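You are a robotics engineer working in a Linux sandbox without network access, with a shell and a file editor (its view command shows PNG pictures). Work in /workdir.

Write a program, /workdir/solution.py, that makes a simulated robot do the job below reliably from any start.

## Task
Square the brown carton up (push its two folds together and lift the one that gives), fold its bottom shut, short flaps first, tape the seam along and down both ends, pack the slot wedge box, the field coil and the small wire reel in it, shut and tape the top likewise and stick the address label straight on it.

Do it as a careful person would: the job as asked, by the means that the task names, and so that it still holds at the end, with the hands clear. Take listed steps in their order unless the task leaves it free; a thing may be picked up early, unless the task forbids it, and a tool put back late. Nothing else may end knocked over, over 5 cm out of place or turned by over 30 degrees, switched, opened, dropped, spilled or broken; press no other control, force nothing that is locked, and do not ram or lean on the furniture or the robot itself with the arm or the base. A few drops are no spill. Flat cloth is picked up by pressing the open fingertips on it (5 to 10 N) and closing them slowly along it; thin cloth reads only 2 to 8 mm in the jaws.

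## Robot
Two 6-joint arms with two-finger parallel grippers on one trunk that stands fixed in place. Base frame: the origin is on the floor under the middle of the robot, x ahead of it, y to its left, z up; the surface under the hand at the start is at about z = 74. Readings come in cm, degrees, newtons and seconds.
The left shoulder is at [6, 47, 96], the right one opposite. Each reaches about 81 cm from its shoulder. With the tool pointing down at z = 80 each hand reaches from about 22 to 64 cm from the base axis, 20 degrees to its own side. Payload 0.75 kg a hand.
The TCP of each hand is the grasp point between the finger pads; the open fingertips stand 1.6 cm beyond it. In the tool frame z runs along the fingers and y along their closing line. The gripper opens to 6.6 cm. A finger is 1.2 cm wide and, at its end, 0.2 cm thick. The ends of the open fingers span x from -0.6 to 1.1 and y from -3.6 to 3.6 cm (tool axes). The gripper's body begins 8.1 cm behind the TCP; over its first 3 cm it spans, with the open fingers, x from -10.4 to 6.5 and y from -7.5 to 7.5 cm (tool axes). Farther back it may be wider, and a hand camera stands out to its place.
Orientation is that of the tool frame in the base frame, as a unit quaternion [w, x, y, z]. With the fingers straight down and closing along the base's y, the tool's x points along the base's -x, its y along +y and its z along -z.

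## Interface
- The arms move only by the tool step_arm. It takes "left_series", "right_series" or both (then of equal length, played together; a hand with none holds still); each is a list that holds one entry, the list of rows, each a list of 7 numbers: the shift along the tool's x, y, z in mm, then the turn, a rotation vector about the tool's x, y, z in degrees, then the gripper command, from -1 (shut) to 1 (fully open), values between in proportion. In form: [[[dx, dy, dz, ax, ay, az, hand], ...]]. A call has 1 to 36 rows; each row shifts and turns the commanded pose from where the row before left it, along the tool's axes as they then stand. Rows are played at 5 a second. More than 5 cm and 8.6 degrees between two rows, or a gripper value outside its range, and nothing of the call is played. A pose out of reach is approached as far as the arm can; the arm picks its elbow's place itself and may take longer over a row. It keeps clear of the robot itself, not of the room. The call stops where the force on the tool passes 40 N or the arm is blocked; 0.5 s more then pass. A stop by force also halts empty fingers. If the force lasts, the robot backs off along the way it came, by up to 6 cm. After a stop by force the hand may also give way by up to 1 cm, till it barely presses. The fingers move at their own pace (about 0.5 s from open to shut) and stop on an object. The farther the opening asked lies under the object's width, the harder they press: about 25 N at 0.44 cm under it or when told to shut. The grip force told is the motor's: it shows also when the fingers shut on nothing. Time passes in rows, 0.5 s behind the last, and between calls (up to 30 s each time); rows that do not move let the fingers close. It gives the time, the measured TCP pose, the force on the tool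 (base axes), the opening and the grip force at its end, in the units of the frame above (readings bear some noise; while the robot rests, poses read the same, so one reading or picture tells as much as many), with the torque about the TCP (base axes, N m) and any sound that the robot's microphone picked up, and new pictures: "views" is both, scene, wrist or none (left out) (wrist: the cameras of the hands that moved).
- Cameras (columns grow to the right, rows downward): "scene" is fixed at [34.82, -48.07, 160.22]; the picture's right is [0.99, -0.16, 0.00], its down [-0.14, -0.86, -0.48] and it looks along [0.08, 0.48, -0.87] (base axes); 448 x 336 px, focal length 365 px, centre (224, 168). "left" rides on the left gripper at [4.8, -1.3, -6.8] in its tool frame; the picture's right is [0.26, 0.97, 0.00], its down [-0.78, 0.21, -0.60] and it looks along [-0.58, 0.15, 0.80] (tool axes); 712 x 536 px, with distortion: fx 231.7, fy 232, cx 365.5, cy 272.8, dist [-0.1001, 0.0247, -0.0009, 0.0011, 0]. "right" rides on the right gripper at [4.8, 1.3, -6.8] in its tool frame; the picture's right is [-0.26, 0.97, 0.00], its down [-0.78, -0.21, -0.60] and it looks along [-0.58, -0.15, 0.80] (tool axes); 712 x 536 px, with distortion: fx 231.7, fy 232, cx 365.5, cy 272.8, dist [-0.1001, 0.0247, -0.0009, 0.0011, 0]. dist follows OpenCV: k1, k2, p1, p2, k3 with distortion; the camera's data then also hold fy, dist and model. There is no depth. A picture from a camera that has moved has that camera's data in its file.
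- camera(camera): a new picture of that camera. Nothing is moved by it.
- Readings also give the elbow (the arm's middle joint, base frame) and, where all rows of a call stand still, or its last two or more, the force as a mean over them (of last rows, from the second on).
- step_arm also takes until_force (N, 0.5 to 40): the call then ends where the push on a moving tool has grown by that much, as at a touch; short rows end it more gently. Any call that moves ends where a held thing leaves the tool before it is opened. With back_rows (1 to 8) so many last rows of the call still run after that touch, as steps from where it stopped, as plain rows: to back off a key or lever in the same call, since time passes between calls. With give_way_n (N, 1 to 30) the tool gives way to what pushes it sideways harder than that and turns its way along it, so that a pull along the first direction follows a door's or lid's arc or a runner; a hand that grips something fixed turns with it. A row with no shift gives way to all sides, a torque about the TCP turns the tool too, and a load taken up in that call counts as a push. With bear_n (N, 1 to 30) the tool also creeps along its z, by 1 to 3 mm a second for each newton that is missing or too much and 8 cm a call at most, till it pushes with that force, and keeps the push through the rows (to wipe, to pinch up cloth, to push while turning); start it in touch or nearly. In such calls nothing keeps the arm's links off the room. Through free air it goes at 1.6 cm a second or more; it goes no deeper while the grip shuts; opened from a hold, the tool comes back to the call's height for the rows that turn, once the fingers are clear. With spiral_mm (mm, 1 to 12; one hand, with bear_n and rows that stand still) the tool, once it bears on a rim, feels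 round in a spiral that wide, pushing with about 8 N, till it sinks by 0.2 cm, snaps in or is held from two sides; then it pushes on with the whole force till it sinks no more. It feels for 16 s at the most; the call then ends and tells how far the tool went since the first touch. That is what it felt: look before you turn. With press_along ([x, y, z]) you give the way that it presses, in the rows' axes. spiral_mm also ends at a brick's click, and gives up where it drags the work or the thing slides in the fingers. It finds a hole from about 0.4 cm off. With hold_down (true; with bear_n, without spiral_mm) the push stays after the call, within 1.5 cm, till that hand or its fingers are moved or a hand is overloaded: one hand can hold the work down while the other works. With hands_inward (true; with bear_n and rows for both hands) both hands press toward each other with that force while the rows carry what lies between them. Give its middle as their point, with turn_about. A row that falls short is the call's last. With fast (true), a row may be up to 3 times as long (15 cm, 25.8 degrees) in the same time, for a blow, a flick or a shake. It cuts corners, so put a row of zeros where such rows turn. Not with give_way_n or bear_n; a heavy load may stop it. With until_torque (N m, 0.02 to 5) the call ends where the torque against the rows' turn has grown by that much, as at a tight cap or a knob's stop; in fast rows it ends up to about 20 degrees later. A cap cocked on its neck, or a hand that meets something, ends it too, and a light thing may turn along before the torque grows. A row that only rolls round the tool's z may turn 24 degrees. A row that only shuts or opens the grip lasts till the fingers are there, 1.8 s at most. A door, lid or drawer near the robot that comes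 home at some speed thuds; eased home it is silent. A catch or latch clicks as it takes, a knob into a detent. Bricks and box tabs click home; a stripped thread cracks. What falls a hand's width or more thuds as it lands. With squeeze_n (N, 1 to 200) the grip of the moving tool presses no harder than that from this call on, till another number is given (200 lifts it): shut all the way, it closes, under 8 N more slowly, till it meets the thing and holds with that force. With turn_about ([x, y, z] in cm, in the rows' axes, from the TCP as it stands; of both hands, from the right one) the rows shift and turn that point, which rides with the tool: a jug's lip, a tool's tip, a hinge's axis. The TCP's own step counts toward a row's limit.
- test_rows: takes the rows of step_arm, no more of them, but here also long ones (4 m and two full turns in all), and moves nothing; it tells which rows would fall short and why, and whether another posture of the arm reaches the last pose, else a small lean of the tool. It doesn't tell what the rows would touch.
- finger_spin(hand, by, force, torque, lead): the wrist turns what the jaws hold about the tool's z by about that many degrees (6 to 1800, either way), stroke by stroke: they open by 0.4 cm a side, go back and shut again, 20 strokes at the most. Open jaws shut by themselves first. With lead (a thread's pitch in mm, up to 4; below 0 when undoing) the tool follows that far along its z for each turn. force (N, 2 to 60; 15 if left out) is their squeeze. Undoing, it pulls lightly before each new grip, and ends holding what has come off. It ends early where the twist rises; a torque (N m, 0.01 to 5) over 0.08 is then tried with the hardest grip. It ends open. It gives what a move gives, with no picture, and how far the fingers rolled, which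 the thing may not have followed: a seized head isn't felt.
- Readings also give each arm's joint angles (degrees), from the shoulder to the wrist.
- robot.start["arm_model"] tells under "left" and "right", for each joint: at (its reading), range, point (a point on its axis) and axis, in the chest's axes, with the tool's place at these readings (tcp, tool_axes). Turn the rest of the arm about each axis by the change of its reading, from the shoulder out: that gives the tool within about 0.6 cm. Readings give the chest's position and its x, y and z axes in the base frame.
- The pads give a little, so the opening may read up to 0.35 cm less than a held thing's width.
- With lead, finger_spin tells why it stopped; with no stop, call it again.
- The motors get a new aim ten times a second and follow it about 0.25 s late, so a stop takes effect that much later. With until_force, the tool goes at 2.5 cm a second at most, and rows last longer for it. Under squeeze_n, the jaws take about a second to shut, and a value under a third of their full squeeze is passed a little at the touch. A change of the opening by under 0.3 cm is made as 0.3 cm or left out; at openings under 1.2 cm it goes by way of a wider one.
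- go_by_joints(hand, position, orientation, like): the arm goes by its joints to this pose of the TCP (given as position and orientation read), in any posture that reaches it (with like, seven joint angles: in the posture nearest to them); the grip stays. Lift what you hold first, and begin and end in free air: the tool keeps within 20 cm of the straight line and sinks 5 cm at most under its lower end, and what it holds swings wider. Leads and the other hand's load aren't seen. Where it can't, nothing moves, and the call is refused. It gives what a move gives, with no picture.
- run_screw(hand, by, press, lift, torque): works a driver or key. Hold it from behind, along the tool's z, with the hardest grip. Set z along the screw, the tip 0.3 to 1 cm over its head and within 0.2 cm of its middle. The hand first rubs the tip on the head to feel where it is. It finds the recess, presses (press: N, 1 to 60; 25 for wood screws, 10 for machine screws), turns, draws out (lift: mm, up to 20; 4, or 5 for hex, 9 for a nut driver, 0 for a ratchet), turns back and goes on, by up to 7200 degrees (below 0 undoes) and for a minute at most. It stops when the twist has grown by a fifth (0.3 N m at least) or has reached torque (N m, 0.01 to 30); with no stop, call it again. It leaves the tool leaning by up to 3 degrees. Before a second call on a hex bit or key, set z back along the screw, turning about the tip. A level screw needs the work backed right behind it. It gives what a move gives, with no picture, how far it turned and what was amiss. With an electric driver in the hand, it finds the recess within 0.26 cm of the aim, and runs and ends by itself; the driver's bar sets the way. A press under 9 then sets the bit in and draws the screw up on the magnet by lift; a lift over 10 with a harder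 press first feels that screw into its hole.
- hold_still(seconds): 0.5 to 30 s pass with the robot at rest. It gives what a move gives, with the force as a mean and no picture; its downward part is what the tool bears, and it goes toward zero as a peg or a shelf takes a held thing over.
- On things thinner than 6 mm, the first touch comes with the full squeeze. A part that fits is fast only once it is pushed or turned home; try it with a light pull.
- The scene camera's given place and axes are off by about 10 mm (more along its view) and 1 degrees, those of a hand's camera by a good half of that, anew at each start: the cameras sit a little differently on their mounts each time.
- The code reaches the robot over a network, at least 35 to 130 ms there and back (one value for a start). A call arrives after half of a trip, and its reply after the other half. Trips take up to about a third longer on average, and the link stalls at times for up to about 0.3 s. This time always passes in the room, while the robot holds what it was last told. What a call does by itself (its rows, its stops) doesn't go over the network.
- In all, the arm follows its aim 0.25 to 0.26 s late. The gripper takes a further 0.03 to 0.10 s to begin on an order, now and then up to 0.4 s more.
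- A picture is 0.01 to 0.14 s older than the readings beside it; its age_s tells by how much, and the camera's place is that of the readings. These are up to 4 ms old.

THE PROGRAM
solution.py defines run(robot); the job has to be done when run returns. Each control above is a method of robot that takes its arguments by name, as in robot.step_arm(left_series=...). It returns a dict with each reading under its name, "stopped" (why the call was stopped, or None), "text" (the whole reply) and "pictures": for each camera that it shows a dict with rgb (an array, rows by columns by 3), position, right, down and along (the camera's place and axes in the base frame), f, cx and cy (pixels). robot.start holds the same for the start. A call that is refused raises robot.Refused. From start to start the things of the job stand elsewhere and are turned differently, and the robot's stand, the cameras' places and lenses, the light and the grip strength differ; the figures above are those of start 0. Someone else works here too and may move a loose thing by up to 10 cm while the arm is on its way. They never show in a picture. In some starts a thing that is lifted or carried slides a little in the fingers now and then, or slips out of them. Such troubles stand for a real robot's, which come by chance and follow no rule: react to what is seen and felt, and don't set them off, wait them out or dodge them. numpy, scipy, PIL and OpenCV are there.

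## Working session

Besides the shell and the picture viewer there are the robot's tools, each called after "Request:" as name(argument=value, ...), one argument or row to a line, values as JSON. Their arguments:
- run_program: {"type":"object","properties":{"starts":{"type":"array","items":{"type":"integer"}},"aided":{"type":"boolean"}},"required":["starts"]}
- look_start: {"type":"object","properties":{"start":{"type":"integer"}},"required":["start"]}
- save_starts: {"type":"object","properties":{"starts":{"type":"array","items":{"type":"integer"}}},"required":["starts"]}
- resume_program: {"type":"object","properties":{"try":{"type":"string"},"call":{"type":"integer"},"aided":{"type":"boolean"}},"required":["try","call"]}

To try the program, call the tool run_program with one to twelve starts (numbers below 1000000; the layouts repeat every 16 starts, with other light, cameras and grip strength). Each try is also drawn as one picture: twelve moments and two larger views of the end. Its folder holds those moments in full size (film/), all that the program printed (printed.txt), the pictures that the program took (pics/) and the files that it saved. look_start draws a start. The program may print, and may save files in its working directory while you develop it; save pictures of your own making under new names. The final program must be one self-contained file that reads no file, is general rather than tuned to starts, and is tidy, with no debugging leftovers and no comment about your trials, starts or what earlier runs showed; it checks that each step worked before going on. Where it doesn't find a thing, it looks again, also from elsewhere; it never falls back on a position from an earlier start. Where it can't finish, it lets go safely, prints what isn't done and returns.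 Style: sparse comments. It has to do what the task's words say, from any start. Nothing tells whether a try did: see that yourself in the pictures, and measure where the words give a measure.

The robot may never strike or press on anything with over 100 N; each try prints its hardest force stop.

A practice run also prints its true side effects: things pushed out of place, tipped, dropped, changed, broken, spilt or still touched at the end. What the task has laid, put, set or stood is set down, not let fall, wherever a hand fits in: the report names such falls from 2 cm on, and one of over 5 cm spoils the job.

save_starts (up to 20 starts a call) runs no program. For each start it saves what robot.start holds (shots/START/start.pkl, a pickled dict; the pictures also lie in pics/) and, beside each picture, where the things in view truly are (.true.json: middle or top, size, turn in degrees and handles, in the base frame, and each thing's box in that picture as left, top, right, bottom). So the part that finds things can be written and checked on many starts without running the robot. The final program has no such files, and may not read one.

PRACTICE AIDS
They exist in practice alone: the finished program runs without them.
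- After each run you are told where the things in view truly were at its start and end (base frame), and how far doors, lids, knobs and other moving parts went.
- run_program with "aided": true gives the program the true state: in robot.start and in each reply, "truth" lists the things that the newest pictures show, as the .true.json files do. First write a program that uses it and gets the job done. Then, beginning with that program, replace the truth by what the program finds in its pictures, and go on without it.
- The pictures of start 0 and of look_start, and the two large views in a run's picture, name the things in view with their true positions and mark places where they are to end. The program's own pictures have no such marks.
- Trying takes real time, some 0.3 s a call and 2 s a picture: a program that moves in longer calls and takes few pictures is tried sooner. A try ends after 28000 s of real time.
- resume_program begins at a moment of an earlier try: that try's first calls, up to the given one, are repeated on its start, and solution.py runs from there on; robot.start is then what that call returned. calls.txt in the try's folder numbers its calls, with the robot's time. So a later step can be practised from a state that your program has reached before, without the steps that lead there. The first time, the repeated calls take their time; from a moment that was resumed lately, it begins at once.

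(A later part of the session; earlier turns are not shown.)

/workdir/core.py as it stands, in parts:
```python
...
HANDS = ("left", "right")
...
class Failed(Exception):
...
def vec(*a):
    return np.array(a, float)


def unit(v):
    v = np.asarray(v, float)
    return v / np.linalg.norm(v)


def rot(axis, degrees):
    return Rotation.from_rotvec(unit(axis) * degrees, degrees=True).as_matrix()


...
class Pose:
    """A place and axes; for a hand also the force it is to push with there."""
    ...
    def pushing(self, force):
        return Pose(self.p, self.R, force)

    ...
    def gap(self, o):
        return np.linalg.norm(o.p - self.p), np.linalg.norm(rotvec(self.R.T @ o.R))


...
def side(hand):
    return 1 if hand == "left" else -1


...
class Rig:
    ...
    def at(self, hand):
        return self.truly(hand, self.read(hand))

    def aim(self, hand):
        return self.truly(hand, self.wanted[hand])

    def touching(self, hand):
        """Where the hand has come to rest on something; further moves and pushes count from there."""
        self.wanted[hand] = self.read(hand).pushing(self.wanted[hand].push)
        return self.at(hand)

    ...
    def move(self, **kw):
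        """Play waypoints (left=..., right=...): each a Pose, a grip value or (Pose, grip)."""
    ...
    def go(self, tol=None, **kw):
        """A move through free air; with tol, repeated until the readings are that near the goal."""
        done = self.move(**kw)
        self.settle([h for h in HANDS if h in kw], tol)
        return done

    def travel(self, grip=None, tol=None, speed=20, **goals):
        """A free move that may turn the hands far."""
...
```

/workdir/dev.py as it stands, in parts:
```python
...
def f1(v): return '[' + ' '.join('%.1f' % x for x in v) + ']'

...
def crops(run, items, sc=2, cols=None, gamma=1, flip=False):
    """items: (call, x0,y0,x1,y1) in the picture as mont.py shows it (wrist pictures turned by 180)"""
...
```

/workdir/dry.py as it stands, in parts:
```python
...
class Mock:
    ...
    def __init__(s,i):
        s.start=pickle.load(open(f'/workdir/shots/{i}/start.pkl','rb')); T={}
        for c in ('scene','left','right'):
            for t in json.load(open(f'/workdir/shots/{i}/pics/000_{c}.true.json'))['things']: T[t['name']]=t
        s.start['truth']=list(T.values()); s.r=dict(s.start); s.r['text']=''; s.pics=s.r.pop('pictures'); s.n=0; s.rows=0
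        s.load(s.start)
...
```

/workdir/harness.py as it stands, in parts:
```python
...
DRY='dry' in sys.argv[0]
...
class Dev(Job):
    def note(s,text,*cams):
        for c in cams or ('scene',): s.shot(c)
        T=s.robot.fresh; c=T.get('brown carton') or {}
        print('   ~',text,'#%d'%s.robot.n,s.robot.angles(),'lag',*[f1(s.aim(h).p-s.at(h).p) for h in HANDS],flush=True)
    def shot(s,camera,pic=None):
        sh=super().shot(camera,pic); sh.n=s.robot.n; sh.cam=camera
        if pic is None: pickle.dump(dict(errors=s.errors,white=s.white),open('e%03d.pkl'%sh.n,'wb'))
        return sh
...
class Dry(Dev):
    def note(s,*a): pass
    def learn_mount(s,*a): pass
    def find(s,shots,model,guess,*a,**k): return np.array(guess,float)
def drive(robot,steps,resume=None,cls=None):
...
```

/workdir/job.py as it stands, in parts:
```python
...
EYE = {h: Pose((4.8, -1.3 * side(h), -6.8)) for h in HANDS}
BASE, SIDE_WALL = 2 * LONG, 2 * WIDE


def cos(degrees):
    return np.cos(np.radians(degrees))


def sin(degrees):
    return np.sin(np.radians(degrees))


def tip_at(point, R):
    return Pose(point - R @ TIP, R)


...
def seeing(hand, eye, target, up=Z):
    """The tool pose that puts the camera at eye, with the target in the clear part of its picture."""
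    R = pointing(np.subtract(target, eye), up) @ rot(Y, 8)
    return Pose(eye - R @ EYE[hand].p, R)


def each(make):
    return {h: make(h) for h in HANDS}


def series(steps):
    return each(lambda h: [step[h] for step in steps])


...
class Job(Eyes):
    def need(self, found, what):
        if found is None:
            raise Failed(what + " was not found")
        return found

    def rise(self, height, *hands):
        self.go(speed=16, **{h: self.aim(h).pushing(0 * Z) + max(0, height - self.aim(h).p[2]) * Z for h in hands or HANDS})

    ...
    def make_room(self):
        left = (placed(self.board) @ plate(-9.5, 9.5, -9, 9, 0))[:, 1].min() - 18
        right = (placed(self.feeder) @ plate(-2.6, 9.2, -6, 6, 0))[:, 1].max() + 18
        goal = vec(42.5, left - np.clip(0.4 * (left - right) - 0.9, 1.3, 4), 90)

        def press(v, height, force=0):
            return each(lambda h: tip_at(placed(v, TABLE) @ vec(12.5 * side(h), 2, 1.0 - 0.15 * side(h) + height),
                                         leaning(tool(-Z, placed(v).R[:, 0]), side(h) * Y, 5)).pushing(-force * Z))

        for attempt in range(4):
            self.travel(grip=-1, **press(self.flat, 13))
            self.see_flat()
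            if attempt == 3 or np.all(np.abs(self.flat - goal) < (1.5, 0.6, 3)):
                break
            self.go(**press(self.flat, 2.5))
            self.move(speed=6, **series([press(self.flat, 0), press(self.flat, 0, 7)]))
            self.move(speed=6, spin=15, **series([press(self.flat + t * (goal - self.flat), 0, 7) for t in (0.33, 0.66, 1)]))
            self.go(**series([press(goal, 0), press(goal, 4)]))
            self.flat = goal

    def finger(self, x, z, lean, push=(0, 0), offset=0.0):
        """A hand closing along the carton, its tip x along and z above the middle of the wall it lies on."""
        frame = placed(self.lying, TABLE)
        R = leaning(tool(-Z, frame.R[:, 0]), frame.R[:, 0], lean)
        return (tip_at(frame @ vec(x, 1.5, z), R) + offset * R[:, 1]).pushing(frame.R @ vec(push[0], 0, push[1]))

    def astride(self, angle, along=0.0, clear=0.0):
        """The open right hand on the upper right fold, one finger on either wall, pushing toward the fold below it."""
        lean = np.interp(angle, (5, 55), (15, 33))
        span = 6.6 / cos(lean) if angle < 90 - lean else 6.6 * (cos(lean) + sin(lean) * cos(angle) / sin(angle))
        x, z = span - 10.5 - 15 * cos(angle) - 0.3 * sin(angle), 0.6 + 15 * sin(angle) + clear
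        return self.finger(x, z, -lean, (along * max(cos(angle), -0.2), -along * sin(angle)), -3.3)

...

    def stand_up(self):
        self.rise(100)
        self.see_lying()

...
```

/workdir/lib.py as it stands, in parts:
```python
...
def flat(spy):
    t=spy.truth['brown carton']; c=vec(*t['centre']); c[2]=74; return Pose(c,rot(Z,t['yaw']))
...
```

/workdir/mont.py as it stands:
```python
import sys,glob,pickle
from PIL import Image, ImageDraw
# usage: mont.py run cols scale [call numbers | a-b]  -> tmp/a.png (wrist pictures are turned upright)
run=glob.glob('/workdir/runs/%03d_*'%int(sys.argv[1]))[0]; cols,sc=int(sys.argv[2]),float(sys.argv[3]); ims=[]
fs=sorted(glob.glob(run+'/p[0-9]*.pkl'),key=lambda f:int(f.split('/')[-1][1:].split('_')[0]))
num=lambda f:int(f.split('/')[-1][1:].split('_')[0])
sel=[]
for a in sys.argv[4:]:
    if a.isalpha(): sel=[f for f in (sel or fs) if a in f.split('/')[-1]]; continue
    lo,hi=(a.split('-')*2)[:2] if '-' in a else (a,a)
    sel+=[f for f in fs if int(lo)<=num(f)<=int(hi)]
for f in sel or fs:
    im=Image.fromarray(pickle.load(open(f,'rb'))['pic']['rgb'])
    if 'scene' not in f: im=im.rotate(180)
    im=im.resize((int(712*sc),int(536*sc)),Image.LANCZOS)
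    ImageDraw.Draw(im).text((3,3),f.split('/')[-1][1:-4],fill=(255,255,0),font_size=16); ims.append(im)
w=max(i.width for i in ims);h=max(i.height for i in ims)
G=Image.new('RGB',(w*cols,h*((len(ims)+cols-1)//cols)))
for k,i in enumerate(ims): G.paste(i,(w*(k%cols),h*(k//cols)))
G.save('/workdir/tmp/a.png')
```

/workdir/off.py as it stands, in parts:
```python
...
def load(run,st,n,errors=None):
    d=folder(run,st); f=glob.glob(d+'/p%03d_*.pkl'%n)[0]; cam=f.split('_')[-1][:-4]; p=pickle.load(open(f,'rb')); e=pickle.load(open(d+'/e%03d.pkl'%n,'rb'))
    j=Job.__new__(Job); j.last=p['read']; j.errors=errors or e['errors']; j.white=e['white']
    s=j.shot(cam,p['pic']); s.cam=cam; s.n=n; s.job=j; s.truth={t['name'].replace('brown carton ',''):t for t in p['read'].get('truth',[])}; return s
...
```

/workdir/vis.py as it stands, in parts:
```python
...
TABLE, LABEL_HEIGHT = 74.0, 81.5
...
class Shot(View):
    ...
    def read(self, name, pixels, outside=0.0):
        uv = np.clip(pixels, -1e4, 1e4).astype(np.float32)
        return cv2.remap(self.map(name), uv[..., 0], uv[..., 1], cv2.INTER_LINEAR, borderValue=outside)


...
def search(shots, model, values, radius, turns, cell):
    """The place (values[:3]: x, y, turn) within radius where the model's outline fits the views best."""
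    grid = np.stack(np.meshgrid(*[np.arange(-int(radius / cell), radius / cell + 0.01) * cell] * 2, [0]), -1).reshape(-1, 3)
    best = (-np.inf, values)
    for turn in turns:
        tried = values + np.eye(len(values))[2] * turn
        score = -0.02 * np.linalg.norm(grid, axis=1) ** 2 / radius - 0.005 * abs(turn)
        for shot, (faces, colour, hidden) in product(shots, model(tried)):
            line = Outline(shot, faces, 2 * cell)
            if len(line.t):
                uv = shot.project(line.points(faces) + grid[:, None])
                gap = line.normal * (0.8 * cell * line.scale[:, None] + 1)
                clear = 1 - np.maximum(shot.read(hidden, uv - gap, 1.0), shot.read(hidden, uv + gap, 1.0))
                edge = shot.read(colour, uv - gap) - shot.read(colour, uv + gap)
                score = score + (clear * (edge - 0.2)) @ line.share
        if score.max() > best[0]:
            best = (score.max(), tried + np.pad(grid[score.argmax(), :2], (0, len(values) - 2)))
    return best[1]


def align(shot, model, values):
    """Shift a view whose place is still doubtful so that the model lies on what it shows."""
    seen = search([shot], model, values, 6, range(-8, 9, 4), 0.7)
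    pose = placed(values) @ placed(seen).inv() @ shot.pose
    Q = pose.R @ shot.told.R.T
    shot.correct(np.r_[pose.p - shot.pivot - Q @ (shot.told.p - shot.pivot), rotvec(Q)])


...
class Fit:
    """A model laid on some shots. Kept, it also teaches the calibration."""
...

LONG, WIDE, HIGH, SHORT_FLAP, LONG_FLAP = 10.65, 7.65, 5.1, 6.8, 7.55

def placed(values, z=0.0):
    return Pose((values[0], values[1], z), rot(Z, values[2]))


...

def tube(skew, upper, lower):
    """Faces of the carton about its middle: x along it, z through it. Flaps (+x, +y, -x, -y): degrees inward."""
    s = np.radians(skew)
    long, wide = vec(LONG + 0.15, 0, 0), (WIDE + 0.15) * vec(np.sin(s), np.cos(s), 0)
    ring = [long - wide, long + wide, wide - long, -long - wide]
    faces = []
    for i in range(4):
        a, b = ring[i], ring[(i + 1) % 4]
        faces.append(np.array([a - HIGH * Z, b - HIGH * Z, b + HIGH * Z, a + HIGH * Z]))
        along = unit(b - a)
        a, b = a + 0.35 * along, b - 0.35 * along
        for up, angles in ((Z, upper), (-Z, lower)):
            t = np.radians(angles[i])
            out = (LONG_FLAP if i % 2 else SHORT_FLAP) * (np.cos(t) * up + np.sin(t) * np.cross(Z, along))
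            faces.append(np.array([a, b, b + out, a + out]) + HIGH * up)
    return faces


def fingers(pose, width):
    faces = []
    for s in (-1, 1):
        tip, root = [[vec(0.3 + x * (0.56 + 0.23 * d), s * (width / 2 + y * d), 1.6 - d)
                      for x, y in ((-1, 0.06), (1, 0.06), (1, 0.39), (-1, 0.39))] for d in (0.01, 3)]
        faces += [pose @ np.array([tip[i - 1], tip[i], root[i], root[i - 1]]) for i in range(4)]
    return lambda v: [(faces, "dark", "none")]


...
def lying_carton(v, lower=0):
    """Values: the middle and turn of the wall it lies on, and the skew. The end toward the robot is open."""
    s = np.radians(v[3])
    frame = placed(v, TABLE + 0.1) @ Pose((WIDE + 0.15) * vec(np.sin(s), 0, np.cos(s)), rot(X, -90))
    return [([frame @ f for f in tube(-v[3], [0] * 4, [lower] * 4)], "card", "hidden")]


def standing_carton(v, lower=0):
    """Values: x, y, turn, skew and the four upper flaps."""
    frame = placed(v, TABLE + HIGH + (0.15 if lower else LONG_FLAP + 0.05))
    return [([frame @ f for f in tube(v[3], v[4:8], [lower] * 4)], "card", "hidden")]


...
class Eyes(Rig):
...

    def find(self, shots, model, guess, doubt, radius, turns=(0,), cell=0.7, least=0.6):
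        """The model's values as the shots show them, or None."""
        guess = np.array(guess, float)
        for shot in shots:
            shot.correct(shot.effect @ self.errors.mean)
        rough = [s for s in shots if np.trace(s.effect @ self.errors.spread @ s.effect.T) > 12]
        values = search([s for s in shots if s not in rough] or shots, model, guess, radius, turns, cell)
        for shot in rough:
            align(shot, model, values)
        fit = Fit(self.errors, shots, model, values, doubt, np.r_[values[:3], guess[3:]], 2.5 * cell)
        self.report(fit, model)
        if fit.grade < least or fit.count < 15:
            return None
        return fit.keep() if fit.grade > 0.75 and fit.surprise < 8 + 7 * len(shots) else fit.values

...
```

```bash
cd /workdir; cut -c1-170 runs/074*/log.txt; python3 - <<EOF
from dev import *
crops(74,[(23,0,0,712,536),(24,0,0,712,536)],sc=1,flip=True,gamma=.8)
EOF
```

```text
>> side_look
#21 mv t=23.8 | L[41.2 11.1 91.5] F[1 -1 -6] w0.0 | R[40.8 -14.0 91.8] F[-1 -1 -8] w0.0
#22 mv t=29.0 | L[26.3 11.5 82.5] F[0 -2 4] w6.6 | R[25.9 -14.9 82.5] F[1 2 4] w6.6 left hand out of reach, approached as far as the arm can: row 23 (row 23: the arm woul
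   cpu 0.1 == checkpoint side_look call 24
>> scan
cfg 30 0.1 -6 0.2 heights 0.06 0.14 gap 0.06 0.14
    S 9 theta 2.0 hl 0.01 F [-4.6 13.2 6.1] [1.5 -8.1 -8.5]
    S 15 theta 2.0 hl 0.04 F [-5.5 18.2 4.2] [-2.9 -17.9 -6.9]
    S 22 theta 2.0 hl 0.01 F [-8.5 27.4 4.9] [2.5 -20.5 -7.8]
cfg 30 0.3 -6 0.2 heights 0.33 0.21 gap 0.02 0.16
    S 9 theta 2.0 hl 0.31 F [-7.4 14.2 4.7] [4.0 -7.2 -8.7]
    S 15 theta 2.0 hl 0.30 F [-8.7 20.1 3.3] [0.0 -14.7 -6.5]
    S 22 theta 2.0 hl 0.27 F [-6.5 25.5 3.9] [0.1 -23.0 -6.5]
cfg 30 0.5 -6 0.2 heights 0.58 0.12 gap -0.14 0.02
    S 9 theta 2.0 hl 0.54 F [-2.7 11.1 3.1] [4.0 -6.5 -9.7]
    S 15 theta 2.0 hl 0.50 F [-0.4 15.4 1.4] [4.6 -12.8 -7.9]
    S 22 theta 2.0 hl 0.51 F [0.1 22.6 0.8] [6.4 -17.4 -7.7]
#63 mv t=75.5 | L[42.1 18.4 77.5] F[-0 -1 2] w0.0 | R[41.5 -20.7 75.9] F[5 3 -8] w0.0 stopped in row 4 (left hand): the force on the tool passed its limit at 44 N (the re
cfg 45 0.1 -6 0.2 heights 0.36 1.50 gap -1.36 1.87
    S 9 theta 2.0 hl 0.39 F [3.9 -0.9 -1.5] [-1.2 -0.9 -7.7]
    S 15 theta 2.0 hl 0.47 F [-0.9 0.7 -0.2] [0.6 -0.2 -7.1]
    S 22 theta 2.0 hl 0.68 F [-1.5 0.8 -1.9] [2.5 2.0 -5.7]
cfg 12 0.2 -6 0.2 heights 0.62 0.47 gap -1.72 1.70
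    S 9 theta 2.0 hl 0.88 F [-3.5 3.6 1.6] [-0.9 -0.4 -7.1]
    S 15 theta 2.0 hl 1.10 F [-3.6 4.2 1.5] [1.4 1.3 -6.3]
    S 22 theta 2.0 hl 1.23 F [-3.5 3.7 -1.6] [-0.6 -0.3 -6.3]
cfg 30 0.25 6 0.2 heights 0.69 0.53 gap -1.91 1.97
    S 9 theta 2.0 hl 1.02 F [-4.9 4.4 1.8] [1.1 1.7 -7.0]
    S 15 theta 2.0 hl 1.16 F [-2.1 2.4 1.9] [2.4 2.9 -6.2]
    S 22 theta 2.0 hl 1.36 F [0.9 0.6 -0.9] [0.1 0.1 -6.3]
cfg 30 0.25 -3.01 0.0 heights 0.65 0.61 gap -1.66 2.02
    S 9 theta 2.0 hl 0.86 F [-7.3 4.2 1.5] [0.7 0.8 -7.6]
    S 15 theta 2.0 hl 1.07 F [-4.9 3.7 0.1] [6.1 6.6 -5.7]
    S 22 theta 2.0 hl 1.23 F [-2.4 2.2 -0.6] [0.1 -0.3 -5.6]
cfg 30 0.25 -5.01 0.0 heights 0.69 0.40 gap -1.63 1.97
    S 9 theta 2.0 hl 0.94 F [-3.2 2.6 2.0] [-0.4 -1.0 -7.8]
    S 15 theta 2.0 hl 1.07 F [-4.0 3.1 0.8] [-1.9 -1.8 -6.2]
    S 22 theta 2.0 hl 1.31 F [-4.5 2.9 0.2] [-0.6 -0.7 -5.9]
   cpu 0.9 == checkpoint scan call 123
```

View /workdir/tmp/a.png

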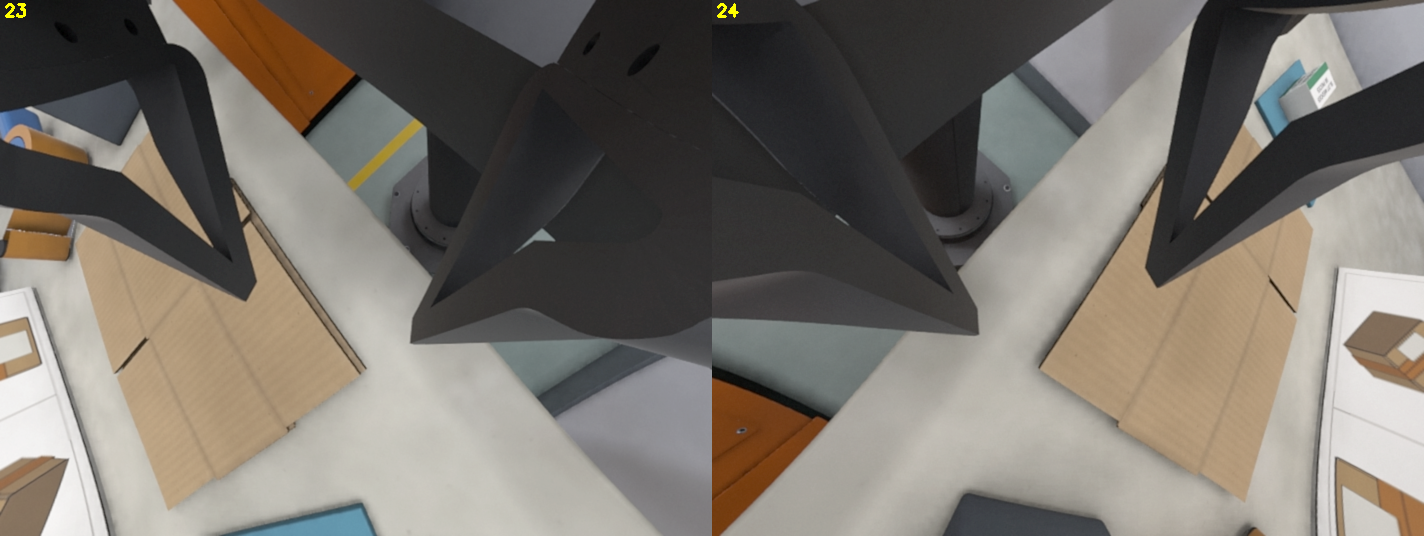

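```bash
cd /workdir && python3 - <<EOF
from dev import *
crops(74,[(23,255,385,335,455),(23,310,325,390,395),(24,370,390,450,460)],sc=6,flip=True,gamma=.8)
EOF
python3 - <<EOF
import json
for t in json.load(open('/workdir/shots/0/pics/000_scene.true.json'))['things']:
    if 'carton' in t['name']: print({k:v for k,v in t.items() if k!='box'})
EOF
ls start0/pics; python3 -c "
from PIL import Image
im=Image.open('/workdir/runs/072_start13/film/'+sorted(__import__('os').listdir('/workdir/runs/072_start13/film'))[0]); print(im.size)"; ls runs/072_start13/film
```

```text
{'name': 'brown carton', 'centre': [41.8, 6.2, 74.2], 'size': [21.0, 10.1, 0.4], 'yaw': -72.0, 'tilt': 0, 'foot_top_z': [74.0, 74.3]}
{'name': 'brown carton inside', 'top': [37.5, 4.9, 81.8], 'size': [19.8, 13.8], 'yaw': -72.0}
{'name': 'brown carton back bottom flap', 'centre': [38.0, -10.8, 75.1], 'handles': [[36.2, -14.9, 75.1]], 'moves': 'turns', 'axis': [0.31, -0.95, 0.0], 'pivot': [41.6, -9.6, 75.1], 'now': 0.0, 'shut_open': [90.0, 0.0]}
{'name': 'brown carton back wall', 'centre': [46.4, -8.0, 75.1], 'moves': 'turns', 'axis': [-0.95, -0.31, 0.0], 'pivot': [49.7, -18.0, 74.9], 'now': 178.0, 'shut_open': [90.0, 0.0]}
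{'name': 'brown carton front bottom flap', 'centre': [33.3, 3.5, 74.2], 'handles': [[29.4, 5.8, 74.2]], 'moves': 'turns', 'axis': [-0.31, 0.95, 0.0], 'pivot': [37.0, 4.7, 74.2], 'now': 0.0, 'shut_open': [90.0, 0.0]}
{'name': 'brown carton left top flap', 'centre': [48.9, 11.8, 74.8], 'handles': [[51.7, 12.7, 74.8]], 'moves': 'turns', 'axis': [-0.31, 0.95, -0.03], 'pivot': [45.3, 10.6, 74.8], 'now': 0.0, 'shut_open': [90.0, 0.0]}
{'name': 'brown carton left bottom flap', 'centre': [32.8, 6.5, 74.8], 'handles': [[30.7, 3.3, 74.9]], 'moves': 'turns', 'axis': [0.31, -0.95, 0.03], 'pivot': [36.4, 7.6, 74.8], 'now': 0.0, 'shut_open': [90.0, 0.0]}
{'name': 'brown carton left wall', 'centre': [40.8, 9.1, 74.8], 'moves': 'turns', 'axis': [-0.95, -0.31, 0.0], 'pivot': [43.2, 2.0, 74.9], 'now': 2.0, 'shut_open': [90.0, 0.0]}
{'name': 'brown carton front top flap', 'centre': [50.2, 9.0, 74.2], 'handles': [[53.0, 9.9, 74.2]], 'moves': 'turns', 'axis': [0.31, -0.95, 0.0], 'pivot': [46.6, 7.8, 74.2], 'now': 0.0, 'shut_open': [90.0, 0.0]}
{'name': 'brown carton back top flap', 'centre': [54.9, -5.2, 75.1], 'handles': [[57.7, -4.3, 75.1]], 'moves': 'turns', 'axis': [-0.31, 0.95, 0.0], 'pivot': [51.3, -6.4, 75.1], 'now': 0.0, 'shut_open': [90.0, 0.0]}
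000_left.json
000_left.png
000_right.json
000_right.png
000_scene.json
000_scene.png
(640, 400)
00_0s.png
01_7s.png
02_11s.png
03_20s.png
04_27s.png
05_33s.png
06_36s.png
07_42s.png
08_48s.png
09_57s.png
10_60s.png
11_64s.png
```

View /workdir/tmp/a.png

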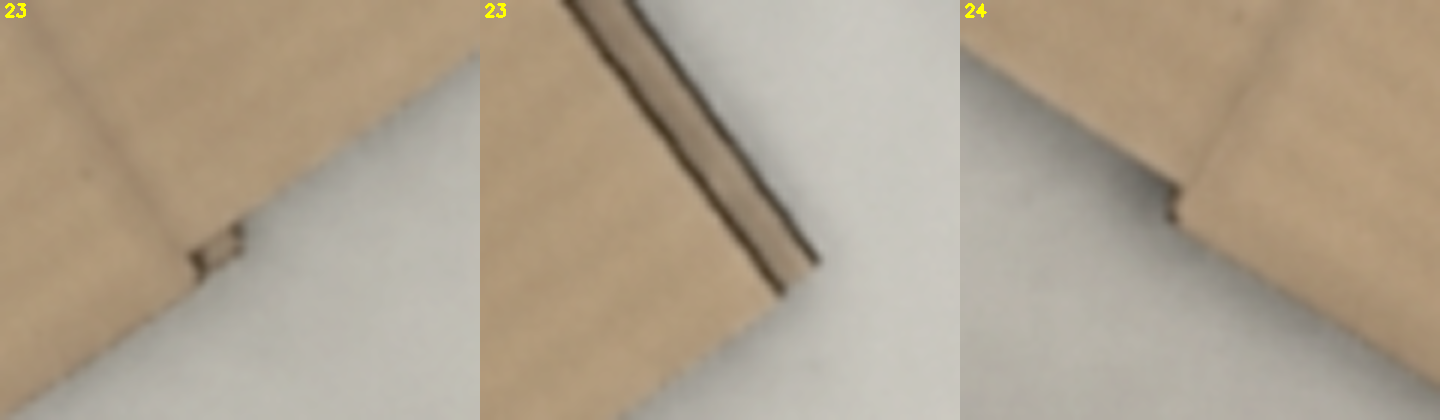

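```bash
cd /workdir && cat > exp.py <<'EOF'
from harness import *
class E(Dev):
    def scan(s):
        s.robot.quiet=True
        low=None
        for op_l,hl,op_r,hr in CFG:
            if not DRY:
                s.shot('scene'); t=s.robot.fresh['brown carton']; s.lying=vec(*t['centre'][:2],t['yaw']+180,0)
            else: s.lying=vec(43,6,90,0)
            u = placed(s.lying).R[:, 0]
            home=dict(left=s.finger(10.5,0,op_l,offset=-3.3) if op_l else s.finger(10.7,0.1,30),
                      right=s.finger(-25.5,0,-op_r,offset=3.3) if op_r else s.finger(-25.7,0.05,-6))
            if op_l: home['left']=home['left']+0.2*sin(op_l)*Z
            apart = lambda gap, height: each(lambda h: home[h] + side(h) * gap * u + height * Z)
            s.go(left=(apart(1,5)['left'],1 if op_l else -1),right=(apart(1,5)['right'],1 if op_r else -1),rest=1)
            s.go(**apart(1,2))
            s.move(speed=3, **apart(1, -0.1), rest=1)
            low = each(lambda h: s.touching(h).p[2] - home[h].p[2]); H=dict(left=hl,right=hr)
            s.move(speed=2,**{h:apart(1,low[h]+H[h])[h] for h in HANDS})
            s.move(speed=3, **each(lambda h: apart(0, low[h]+H[h])[h].pushing(-side(h) * 6 * u)), rest=1)
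            P=each(s.touching); print('cfg',op_l,hl,op_r,hr,'low',*['%.2f'%low[h] for h in HANDS],'heights',*['%.2f'%(P[h].p[2]-home[h].p[2]-low[h]) for h in HANDS],'gap',*['%.2f'%((P[h].p-home[h].p)@u) for h in HANDS])
            for S in (8,15,22):
                s.move(speed=3,left=P['left'].pushing(-S*u),right=P['right'].pushing(S*u)+1.6*Z,rest=2)
                s.shot('scene'); T=s.robot.fresh
                th=180-T['back wall']['now'] if 'back wall' in T else T.get('left wall',{}).get('now')
                print('    S',S,'theta',th,'tilt',T['brown carton']['tilt'],'hl %.2f'%(s.at('left').p[2]-home['left'].p[2]-low['left']),'F',*[f1(s.last[h+'_wrist_force']) for h in HANDS],flush=True)
                if th>4 or (not DRY and s.at('right').gap(s.aim('right'))[0]>1): break
            s.move(speed=3,**{h:[P[h].pushing(0*Z)+(1.0 if h=='right' else 0)*Z] for h in HANDS})
            s.go(speed=5,**{h:[P[h].pushing(0*Z)+side(h)*1.0*u+(1.0 if h=='right' else .5)*Z,apart(1.2,3)[h]] for h in HANDS})
CFG=((35,.15,0,.2),(35,.3,0,.2),(35,.0,0,.2),(35,.2,10,.9),(35,.2,10,.75),(0,.1,10,.9),(35,.2,10,.2),(35,.2,10,1.05))
def run(robot): drive(robot, ['scan'],('073_start0','make_room'),E)
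EOF
python3 dry.py 0
```

```text
dry ok: calls 124 rows 303resume at call 20
```

Request:
resume_program(
  try="073_start0",
  call=20,
  aided=true,
)

```text
start 0: the program ran to its end; ended at 128 s after 100 calls; force stops 0; side effects: none; picture: runs/075_start0/film.png
truly, at the start (base frame, cm): brown carton middle [41.8, 6.2, 74.2], turned -72.0 degrees; slot wedge box middle [42.2, 31.7, 76.1], turned -101.0 degrees; brown carton inside top [37.5, 4.9, 81.8], turned -72.0 degrees; field coil middle [51.9, 34.7, 76.2], turned -101.0 degrees; small wire reel middle [50.1, 25.1, 76.5], turned -101.0 degrees; address label middle [34.2, -33.2, 81.5], turned -80.0 degrees; brown carton back bottom flap middle [38.0, -10.8, 75.1], turned to 0.0 degrees (shut 90.0, open 0.0); packing board middle [46.9, 30.8, 74.3], turned -101.0 degrees; brown carton back wall middle [46.4, -8.0, 75.1], turned to 178.0 degrees (shut 90.0, open 0.0); brown carton front bottom flap middle [33.3, 3.5, 74.2], turned to 0.0 degrees (shut 90.0, open 0.0); brown carton left top flap middle [48.9, 11.8, 74.8], turned to 0.0 degrees (shut 90.0, open 0.0); brown carton left bottom flap middle [32.8, 6.5, 74.8], turned to 0.0 degrees (shut 90.0, open 0.0); brown carton left wall middle [40.8, 9.1, 74.8], turned to 2.0 degrees (shut 90.0, open 0.0); brown carton front top flap middle [50.2, 9.0, 74.2], turned to 0.0 degrees (shut 90.0, open 0.0); brown carton back top flap middle [54.9, -5.2, 75.1], turned to 0.0 degrees (shut 90.0, open 0.0); label feeder middle [37.4, -32.7, 77.7], turned -80.0 degrees
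truly, at the end (base frame, cm): brown carton middle [46.4, 7.5, 74.2], turned -92.0 degrees; slot wedge box middle [42.2, 31.7, 76.1], turned -101.0 degrees; brown carton inside top [42.0, 7.6, 81.8], turned -92.0 degrees; field coil middle [52.0, 34.7, 76.2], turned -101.0 degrees; small wire reel middle [50.2, 25.1, 76.5], turned -101.0 degrees; address label middle [34.2, -33.2, 81.5], turned -80.0 degrees; brown carton left wall middle [46.5, 10.5, 74.8], turned to 2.0 degrees (shut 90.0, open 0.0); brown carton back wall middle [45.8, -7.5, 75.1], turned to 178.0 degrees (shut 90.0, open 0.0); brown carton left bottom flap middle [38.0, 10.8, 74.8], turned to 0.0 degrees (shut 90.0, open 0.0); brown carton left top flap middle [55.0, 10.1, 74.8], turned to 0.0 degrees (shut 90.0, open 0.0); brown carton front bottom flap middle [37.5, 7.8, 74.2], turned to 0.3 degrees (shut 90.0, open 0.0); brown carton back bottom flap middle [36.9, -7.2, 75.1], turned to 0.2 degrees (shut 90.0, open 0.0); brown carton back top flap middle [54.7, -7.9, 75.1], turned to 0.1 degrees (shut 90.0, open 0.0); brown carton front top flap middle [55.3, 7.1, 74.2], turned to 0.1 degrees (shut 90.0, open 0.0); packing board middle [46.9, 30.8, 74.3], turned -101.0 degrees; label feeder middle [37.4, -32.7, 77.7], turned -80.0 degrees
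truly, parts that move: brown carton back bottom flap turns from 90 (shut) to 0 (open) degrees: 0 at the start, 0 to 0.2 on the way, 0.2 at the end; brown carton back wall turns from 90 (shut) to 0 (open) degrees: 178 at the start, 172 to 178 on the way, 178 at the end; brown carton front bottom flap turns from 90 (shut) to 0 (open) degrees: 0 at the start, 0 to 0.3 on the way, 0.3 at the end; brown carton left top flap turns from 90 (shut) to 0 (open) degrees: 0 at the start, 0 to 0 on the way, 0 at the end; brown carton left bottom flap turns from 90 (shut) to 0 (open) degrees: 0 at the start, 0 to 0 on the way, 0 at the end; brown carton left wall turns from 90 (shut) to 0 (open) degrees: 2 at the start, 2 to 8 on the way, 2 at the end; brown carton front top flap turns from 90 (shut) to 0 (open) degrees: 0 at the start, 0 to 0.1 on the way, 0.1 at the end; brown carton back top flap turns from 90 (shut) to 0 (open) degrees: 0 at the start, 0 to 0.1 on the way, 0.1 at the end
```

```bash
cd /workdir; cut -c1-170 runs/075*/log.txt
```

```text
>> scan
cfg 35 0.15 0 0.2 low 0.11 0.12 heights 0.21 0.38 gap -0.02 0.13
    S 8 theta 2.0 tilt 2 hl 0.22 F [-9.4 13.8 4.7] [5.7 -5.2 -8.4]
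    S 15 theta 8.0 tilt 0 hl 0.22 F [-5.7 19.2 5.1] [2.2 -15.0 -7.4]
cfg 35 0.3 0 0.2 low 0.11 0.14 heights 0.46 0.12 gap -0.09 0.07
    S 8 theta 2.0 tilt 2 hl 0.44 F [-2.5 9.3 0.6] [3.6 -5.6 -8.1]
    S 15 theta 2.0 tilt 2 hl 0.41 F [-5.6 18.3 1.6] [0.7 -15.0 -8.3]
    S 22 theta 7.900000000000006 tilt 0 hl 0.39 F [-1.4 22.8 1.9] [-2.2 -23.3 -7.0]
cfg 35 0.0 0 0.2 low 0.09 0.16 heights -0.00 0.25 gap -0.09 0.04
    S 8 theta 2.0 tilt 2 hl 0.02 F [-3.7 12.4 8.0] [4.6 -4.8 -7.8]
    S 15 theta 2.0 tilt 2 hl 0.01 F [-6.7 21.8 7.8] [7.0 -11.1 -5.9]
    S 22 theta 2.0 tilt 2 hl -0.02 F [-9.4 28.6 7.3] [5.4 -19.7 -5.7]
cfg 35 0.2 10 0.9 low 0.10 0.21 heights 0.27 0.93 gap -0.27 0.07
    S 8 theta 2.5 tilt 2 hl 0.25 F [-7.6 12.1 4.3] [-1.4 -7.9 -6.6]
    S 15 theta 7.599999999999994 tilt 0 hl 0.25 F [-9.2 19.2 3.7] [2.0 -13.3 -6.4]
cfg 35 0.2 10 0.75 low 0.10 0.19 heights 0.32 0.83 gap -0.21 0.15
    S 8 theta 3.3000000000000114 tilt 2 hl 0.26 F [-0.9 8.5 1.9] [1.5 -6.4 -8.3]
    S 15 theta 7.699999999999989 tilt 0 hl 0.24 F [-1.6 16.7 0.8] [2.8 -12.2 -6.9]
cfg 0 0.1 10 0.9 low 0.04 0.19 heights 0.24 0.97 gap -0.30 0.14
    S 8 theta 2.0999999999999943 tilt 2 hl 0.32 F [-6.7 12.7 2.9] [-0.7 -8.3 -8.2]
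    S 15 theta 7.699999999999989 tilt 0 hl 0.30 F [-6.4 18.0 2.0] [8.4 -9.1 -5.8]
cfg 35 0.2 10 0.2 low 0.09 0.17 heights 0.27 0.42 gap -0.01 0.32
    S 8 theta 2.0 tilt 2 hl 0.24 F [-7.9 11.2 4.6] [1.3 -6.8 -8.0]
    S 15 theta 2.0 tilt 2 hl 0.22 F [-6.1 18.8 2.5] [2.5 -12.5 -8.5]
    S 22 theta 2.0 tilt 2 hl 0.19 F [-1.1 23.3 2.5] [3.7 -17.9 -8.8]
cfg 35 0.2 10 1.05 low 0.35 0.21 heights 0.58 1.30 gap -1.51 1.36
    S 8 theta 2.0 tilt 0 hl 0.88 F [-7.4 5.5 3.2] [1.2 -1.1 -7.6]
   cpu 0.9 == checkpoint scan call 120
```

```bash
cd /workdir
python3 - <<'EOF'
s=open('job.py').read()
a=s.index('    def astride(self'); b=s.index('    def stand_up(self')
new='''    def push_folds(self, squeeze, raise_left, raise_right):
        """Push the folds together, each at the height of its hinge, and lift the right one."""
        self.lying = vec(*(placed(self.flat) @ vec(7.5, 0, 0))[:2], self.flat[2], 0)
        u = placed(self.lying).R[:, 0]

        def lifter(angle, force):
            return self.finger(-10.5 - 15 * cos(angle), 15 * sin(angle) - 0.5, -9 - 0.2 * (angle - 2),
                               (force * cos(angle), -force * sin(angle)), 3.3)

        home = dict(left=self.finger(10.7, 0.1, 31), right=lifter(2, 0))
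        apart = lambda gap, **height: each(lambda h: home[h] + side(h) * gap * u + height[h] * Z)
        self.go(**each(lambda h: [(apart(0.7, left=10, right=10)[h], -side(h)), apart(0.7, left=1.5, right=1.5)[h]]))
        self.move(speed=3, **apart(0.7, left=-0.25, right=-0.25), rest=1)
        height = each(lambda h: self.touching(h).p[2] - home[h].p[2] + (raise_left if h == "left" else raise_right))
        self.move(speed=2, **apart(0.7, **height))
        self.move(speed=3, **each(lambda h: apart(0, **height)[h].pushing(-side(h) * 6 * u)), rest=1)
        stop, shift = self.touching("left"), self.touching("right").p - home["right"].p
        self.note("touched %s %s" % ([round(self.at(h).p[2] - home[h].p[2] - height[h], 2) for h in HANDS], height))

        def both(angle, force, up=0):
            return dict(left=stop.pushing(-force * cos(angle) * u - up * Z), right=lifter(angle, force) + shift)

        self.move(speed=3, **series([both(2, squeeze), both(7, squeeze), both(13, squeeze)]))
        self.note("lifted")
        self.move(speed=6, **series([both(25, 12, 2), both(42, 9, 3)]))
        self.note("42")
        if sum(side(h) * (self.at(h).p - self.aim(h).p) @ u for h in HANDS) < 1.1:
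            self.move(speed=7, **series([both(55, 8, 3), both(67, 8, 3), both(78, 8, 3)]))
            self.note("78")
            self.move(speed=9, **series([both(a, 6, 3) for a in (66, 54, 42)]))
        self.move(speed=7, **series([both(32, 4), both(24, 0)]))
        self.go(left=[stop.pushing(0 * Z) + 0.5 * u + Z, stop.back(6).pushing(0 * Z)],
                right=[lifter(24, 0) + shift - 0.7 * u + Z, lifter(24, 0) + shift + 7 * Z])
        self.lying[3] = -65

    def astride(self, angle, along=0.0, clear=0.0):
        """The open right hand on the upper right fold, one finger on either wall, pushing toward the fold below it."""
        lean = np.interp(angle, (20, 50), (26, 33))
        span = 6.6 / cos(lean) if angle < 90 - lean else 6.6 * (cos(lean) + sin(lean) * cos(angle) / sin(angle))
        x, z = span - 10.5 - 15 * cos(angle) - 0.35 * sin(angle), 0.7 + 15 * sin(angle) + clear
        return self.finger(x, z, -lean, (along * max(cos(angle), -0.2), -along * sin(angle)), -3.3)

    def overbend(self):
        """Fold the walls so far past square that they spring back to it."""
        u, start = placed(self.lying).R[:, 0], min(90 + self.lying[3], 72)
        stop, mouth = self.finger(10.9, 0.3, 31), self.astride(start, clear=1.1)
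        self.travel(left=stop + 0.7 * u + 16 * Z, right=(mouth - 1.6 * u).back(9))
        self.go(left=[(stop + 0.7 * u + 5 * Z, -1), stop + 0.7 * u + 0.5 * Z], right=[((mouth - 1.6 * u).back(5), 1), mouth - 1.6 * u])
        slide = np.clip(self.lying[1] - 2.5, 0, 6)
        steps = [dict(left=stop.pushing(-4 * Z - 2 * u), right=mouth)]
        for t in (0.25, 0.5, 0.75, 1):
            back = slide * max(0, 2 * t - 1) * u
            steps.append(dict(left=stop.pushing(-4 * Z - 4 * u) - back,
                              right=self.astride(start + t * (72 - start), 2, 1.1 * (1 - t)) - back))
        self.move(speed=6, **series(steps))
        self.note("72")
        self.lying[:2] += u[:2] * ((self.at("left").p - stop.p) @ u + 0.15)
        self.move(speed=5, right=self.astride(74, 10))
        stop = self.aim("left").pushing(0 * Z)
        self.note("pressed")
        self.go(left=[stop + 0.5 * u + 0.5 * Z, stop.back(7) + u, self.finger(20, 21, 20)])
        self.note("alone")
        self.move(speed=6, right=[self.astride(a, f) for a, f in ((85, 10), (97, 10), (110, 8))])
        self.note("110")
        self.move(speed=6, right=[self.astride(a, f) for a, f in ((122, 8), (134, 8))], rest=5)
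        self.note("134")
        self.go(speed=7, right=[self.astride(a, clear=(134 - a) / 30) for a in (126, 114, 100, 88)] + [self.astride(84, clear=8)])
        self.note("free")
        self.lying[3] = 0

    def see_lying(self, lower=0, skews=(0,)):
        self.rise(98)
        self.travel(grip=0.4, **each(lambda h: seeing(h, vec(25, self.lying[1] + side(h) * 12 - 3, 104), vec(*self.lying[:2], 80), -X)))
        shots, model = self.shots("scene", *HANDS), lambda v: lying_carton(v, lower)
        guesses = [np.r_[self.lying[:3], skew] for skew in skews]
        self.lying = self.need(self.find(shots, model, guesses, (3, 3, 10, 12), 9, range(-18, 19, 6), 1.0), "the carton")

    def open_up(self):
        for trial in ((20, 0.1, 0.78), (23, 0.02, 0.65), (23, 0.18, 0.9), (25, 0.1, 0.72)):
            self.push_folds(*trial)
            self.see_lying(skews=(-88, -75, -65, -55))
            if self.lying[3] > -76:
                return
            self.flat = vec(*(placed(self.lying) @ vec(-7.5, 0, 0))[:2], self.lying[2])
            self.make_room()
        raise Failed("the carton did not open")

    def square_up(self):
        for attempt in range(3):
            self.overbend()
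            self.see_lying(skews=range(-60, 20, 15))
            if self.lying[3] > -16:
                return
        raise Failed("the carton did not stay square")

'''
s=s[:a]+new+s[b:]
s=s.replace("np.clip(0.4 * (left - right) - 0.9, 1.3, 4)","np.clip(0.4 * (left - right) - 1.2, 1.7, 4)").replace("(1.5, 0.6, 3)","(1.5, 0.45, 3)")
open('job.py','w').write(s)
s=open('vis.py').read()
s=s.replace('''            best = (score.max(), tried + np.pad(grid[score.argmax(), :2], (0, len(values) - 2)))
    return best[1]''','''            best = (score.max(), tried + np.pad(grid[score.argmax(), :2], (0, len(values) - 2)))
    return best''')
s=s.replace("seen = search([shot], model, values, 6, range(-8, 9, 4), 0.7)","seen = search([shot], model, values, 6, range(-8, 9, 4), 0.7)[1]")
s=s.replace('''    def find(self, shots, model, guess, doubt, radius, turns=(0,), cell=0.7, least=0.6):
        """The model's values as the shots show them, or None."""
        guess = np.array(guess, float)
''','''    def find(self, shots, model, guesses, doubt, radius, turns=(0,), cell=0.7, least=0.6):
        """The model's values as the shots show them, or None."""
''')
s=s.replace('''        values = search([s for s in shots if s not in rough] or shots, model, guess, radius, turns, cell)
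''','''        values = max((search([s for s in shots if s not in rough] or shots, model, guess, radius, turns, cell)
                      for guess in np.atleast_2d(np.array(guesses, float))), key=lambda found: found[0])[1]
''')
s=s.replace("Fit(self.errors, shots, model, values, doubt, np.r_[values[:3], guess[3:]], 2.5 * cell)","Fit(self.errors, shots, model, values, doubt, reach=2.5 * cell)")
open('vis.py','w').write(s)
s=open('harness.py').read()
s=s.replace("return np.array(guess,float)","g=np.atleast_2d(np.array(guess,float)); return g[len(g)*2//3]")
open('harness.py','w').write(s)
open('exp.py','w').write("from harness import *\ndef run(robot): drive(robot, ['survey','make_room','open_up','square_up'])\n")
EOF
python3 dry.py 8; python3 dry.py 0; python3 dry.py 13
```

```text
dry ok: calls 48 rows 231
dry ok: calls 48 rows 231
dry ok: calls 48 rows 231DRY call 1 left room/pos/q 49.27050438009505 [41.7 31.1 98.5] [23.   7.1 95.6  2.  76.7 22.5] jump 2 q2 -13
DRY call 1 left room/pos/q 47.9131057101864 [42.  25.3 98. ] [30.2 12.9 88.6  2.  78.1 29.5] jump 3 q2 -13
DRY call 1 left room/pos/q 33.055136817419054 [ 34.7  23.7 107.7] [37.8  1.6 84.8  2.2 92.9 37.5] jump 3 q2 -13
```

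```bash
cd /workdir && python3 - <<'EOF'
from job import *
import json,collections
D=collections.defaultdict(list)
for i in range(16):
    T={}
    for c in ('scene','left','right'):
        for t in json.load(open(f'shots/{i}/pics/000_{c}.true.json'))['things']: T[t['name'].replace('brown carton ','')]=t
    for k,t in T.items():
        if k.endswith('flap'):
            w=k.split()[0]; W=T.get('brown carton' if w=='front' else w+' wall')
            if W: D[k].append((np.linalg.norm(np.subtract(t['pivot'],W['centre'])[:2]),np.linalg.norm(np.subtract(t['centre'],t['pivot'])[:2])))
for k,v in D.items(): print(k,len(v),np.round(np.mean(v,0),2))
EOF
```

```text
back bottom flap 16 [5.06 3.82]
front bottom flap 15 [5.05 3.82]
left top flap 16 [4.67 3.83]
left bottom flap 16 [4.68 3.81]
front top flap 14 [5.07 3.82]
back top flap 16 [5.08 3.82]
right bottom flap 1 [4.61 3.81]
```

```bash
cd /workdir && python3 - <<'EOF'
s=open('vis.py').read()
a=s.index('def tube('); b=s.index('def fingers(')
s=s[:a]+'''def tube(skew, upper, lower):
    """Faces of the carton about its middle: x along it, z through it. Flaps (+x, +y, -x, -y): degrees inward."""
    long, wide = 10.5 * X + 0.3 * rot(Z, -skew)[:, 0], 7.5 * rot(Z, -skew)[:, 1] + 0.3 * Y
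    ring = [long - wide, long + wide, wide - long, -long - wide]
    faces = []
    for i in range(4):
        a, b, high = ring[i], ring[(i + 1) % 4], HIGH if i % 2 else HIGH - 0.38
        faces.append(np.array([a - high * Z, b - high * Z, b + high * Z, a + high * Z]))
        along = unit(b - a)
        a, b = a + 0.45 * along, b - 0.45 * along
        for up, angles in ((Z, upper), (-Z, lower)):
            out = FLAP * (cos(angles[i]) * up + sin(angles[i]) * np.cross(Z, along))
            faces.append(np.array([a, b, b + out, a + out]) + high * up)
    return faces


'''+s[b:]
s=s.replace("LONG, WIDE, HIGH, SHORT_FLAP, LONG_FLAP = 10.65, 7.65, 5.1, 6.8, 7.55","LONG, WIDE, HIGH, FLAP = 10.67, 7.67, 5.06, 7.6")
s=s.replace('''    s = np.radians(v[3])
    frame = placed(v, TABLE + 0.1) @ Pose((WIDE + 0.15) * vec(np.sin(s), 0, np.cos(s)), rot(X, -90))
''','''    frame = placed(v, TABLE + 0.35) @ Pose(7.5 * vec(sin(v[3]), 0, cos(v[3])), rot(X, -90))
''').replace("LONG_FLAP + 0.05","FLAP + 0.05")
open('vis.py','w').write(s)
s=open('job.py').read()
a=s.index('def cos('); b=s.index('def tip_at')
fn=s[a:b]; s=s[:a]+s[b:]; s=s.replace("BASE, SIDE_WALL = 2 * LONG, 2 * WIDE\n","")
open('job.py','w').write(s)
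s=open('core.py').read()
s=s.replace("def unit(v):",fn+"def unit(v):"); open('core.py','w').write(s)
EOF
python3 - <<'EOF'
import sys; sys.path.insert(0,'/workdir')
from job import *
F=lying_carton(vec(40,0,90,-65))[0][0]
for f in F[::3]: print(np.round(f,1).tolist())
EOF
python3 dry.py 8
```

```text
[[44.7, -3.0, 81.3], [44.7, 10.6, 74.3], [35.3, 10.6, 74.3], [35.3, -3.0, 81.3]]
[[45.1, 10.6, 74.3], [45.1, -10.6, 73.8], [34.9, -10.6, 73.8], [34.9, 10.6, 74.3]]
[[44.7, -10.6, 73.8], [44.7, -24.2, 80.7], [35.3, -24.2, 80.7], [35.3, -10.6, 73.8]]
[[45.1, -24.2, 80.7], [45.1, -3.0, 81.3], [34.9, -3.0, 81.3], [34.9, -24.2, 80.7]]
dry ok: calls 48 rows 231DRY call 1 left room/pos/q 49.27050438009505 [41.7 31.1 98.5] [23.   7.1 95.6  2.  76.7 22.5] jump 2 q2 -13
```

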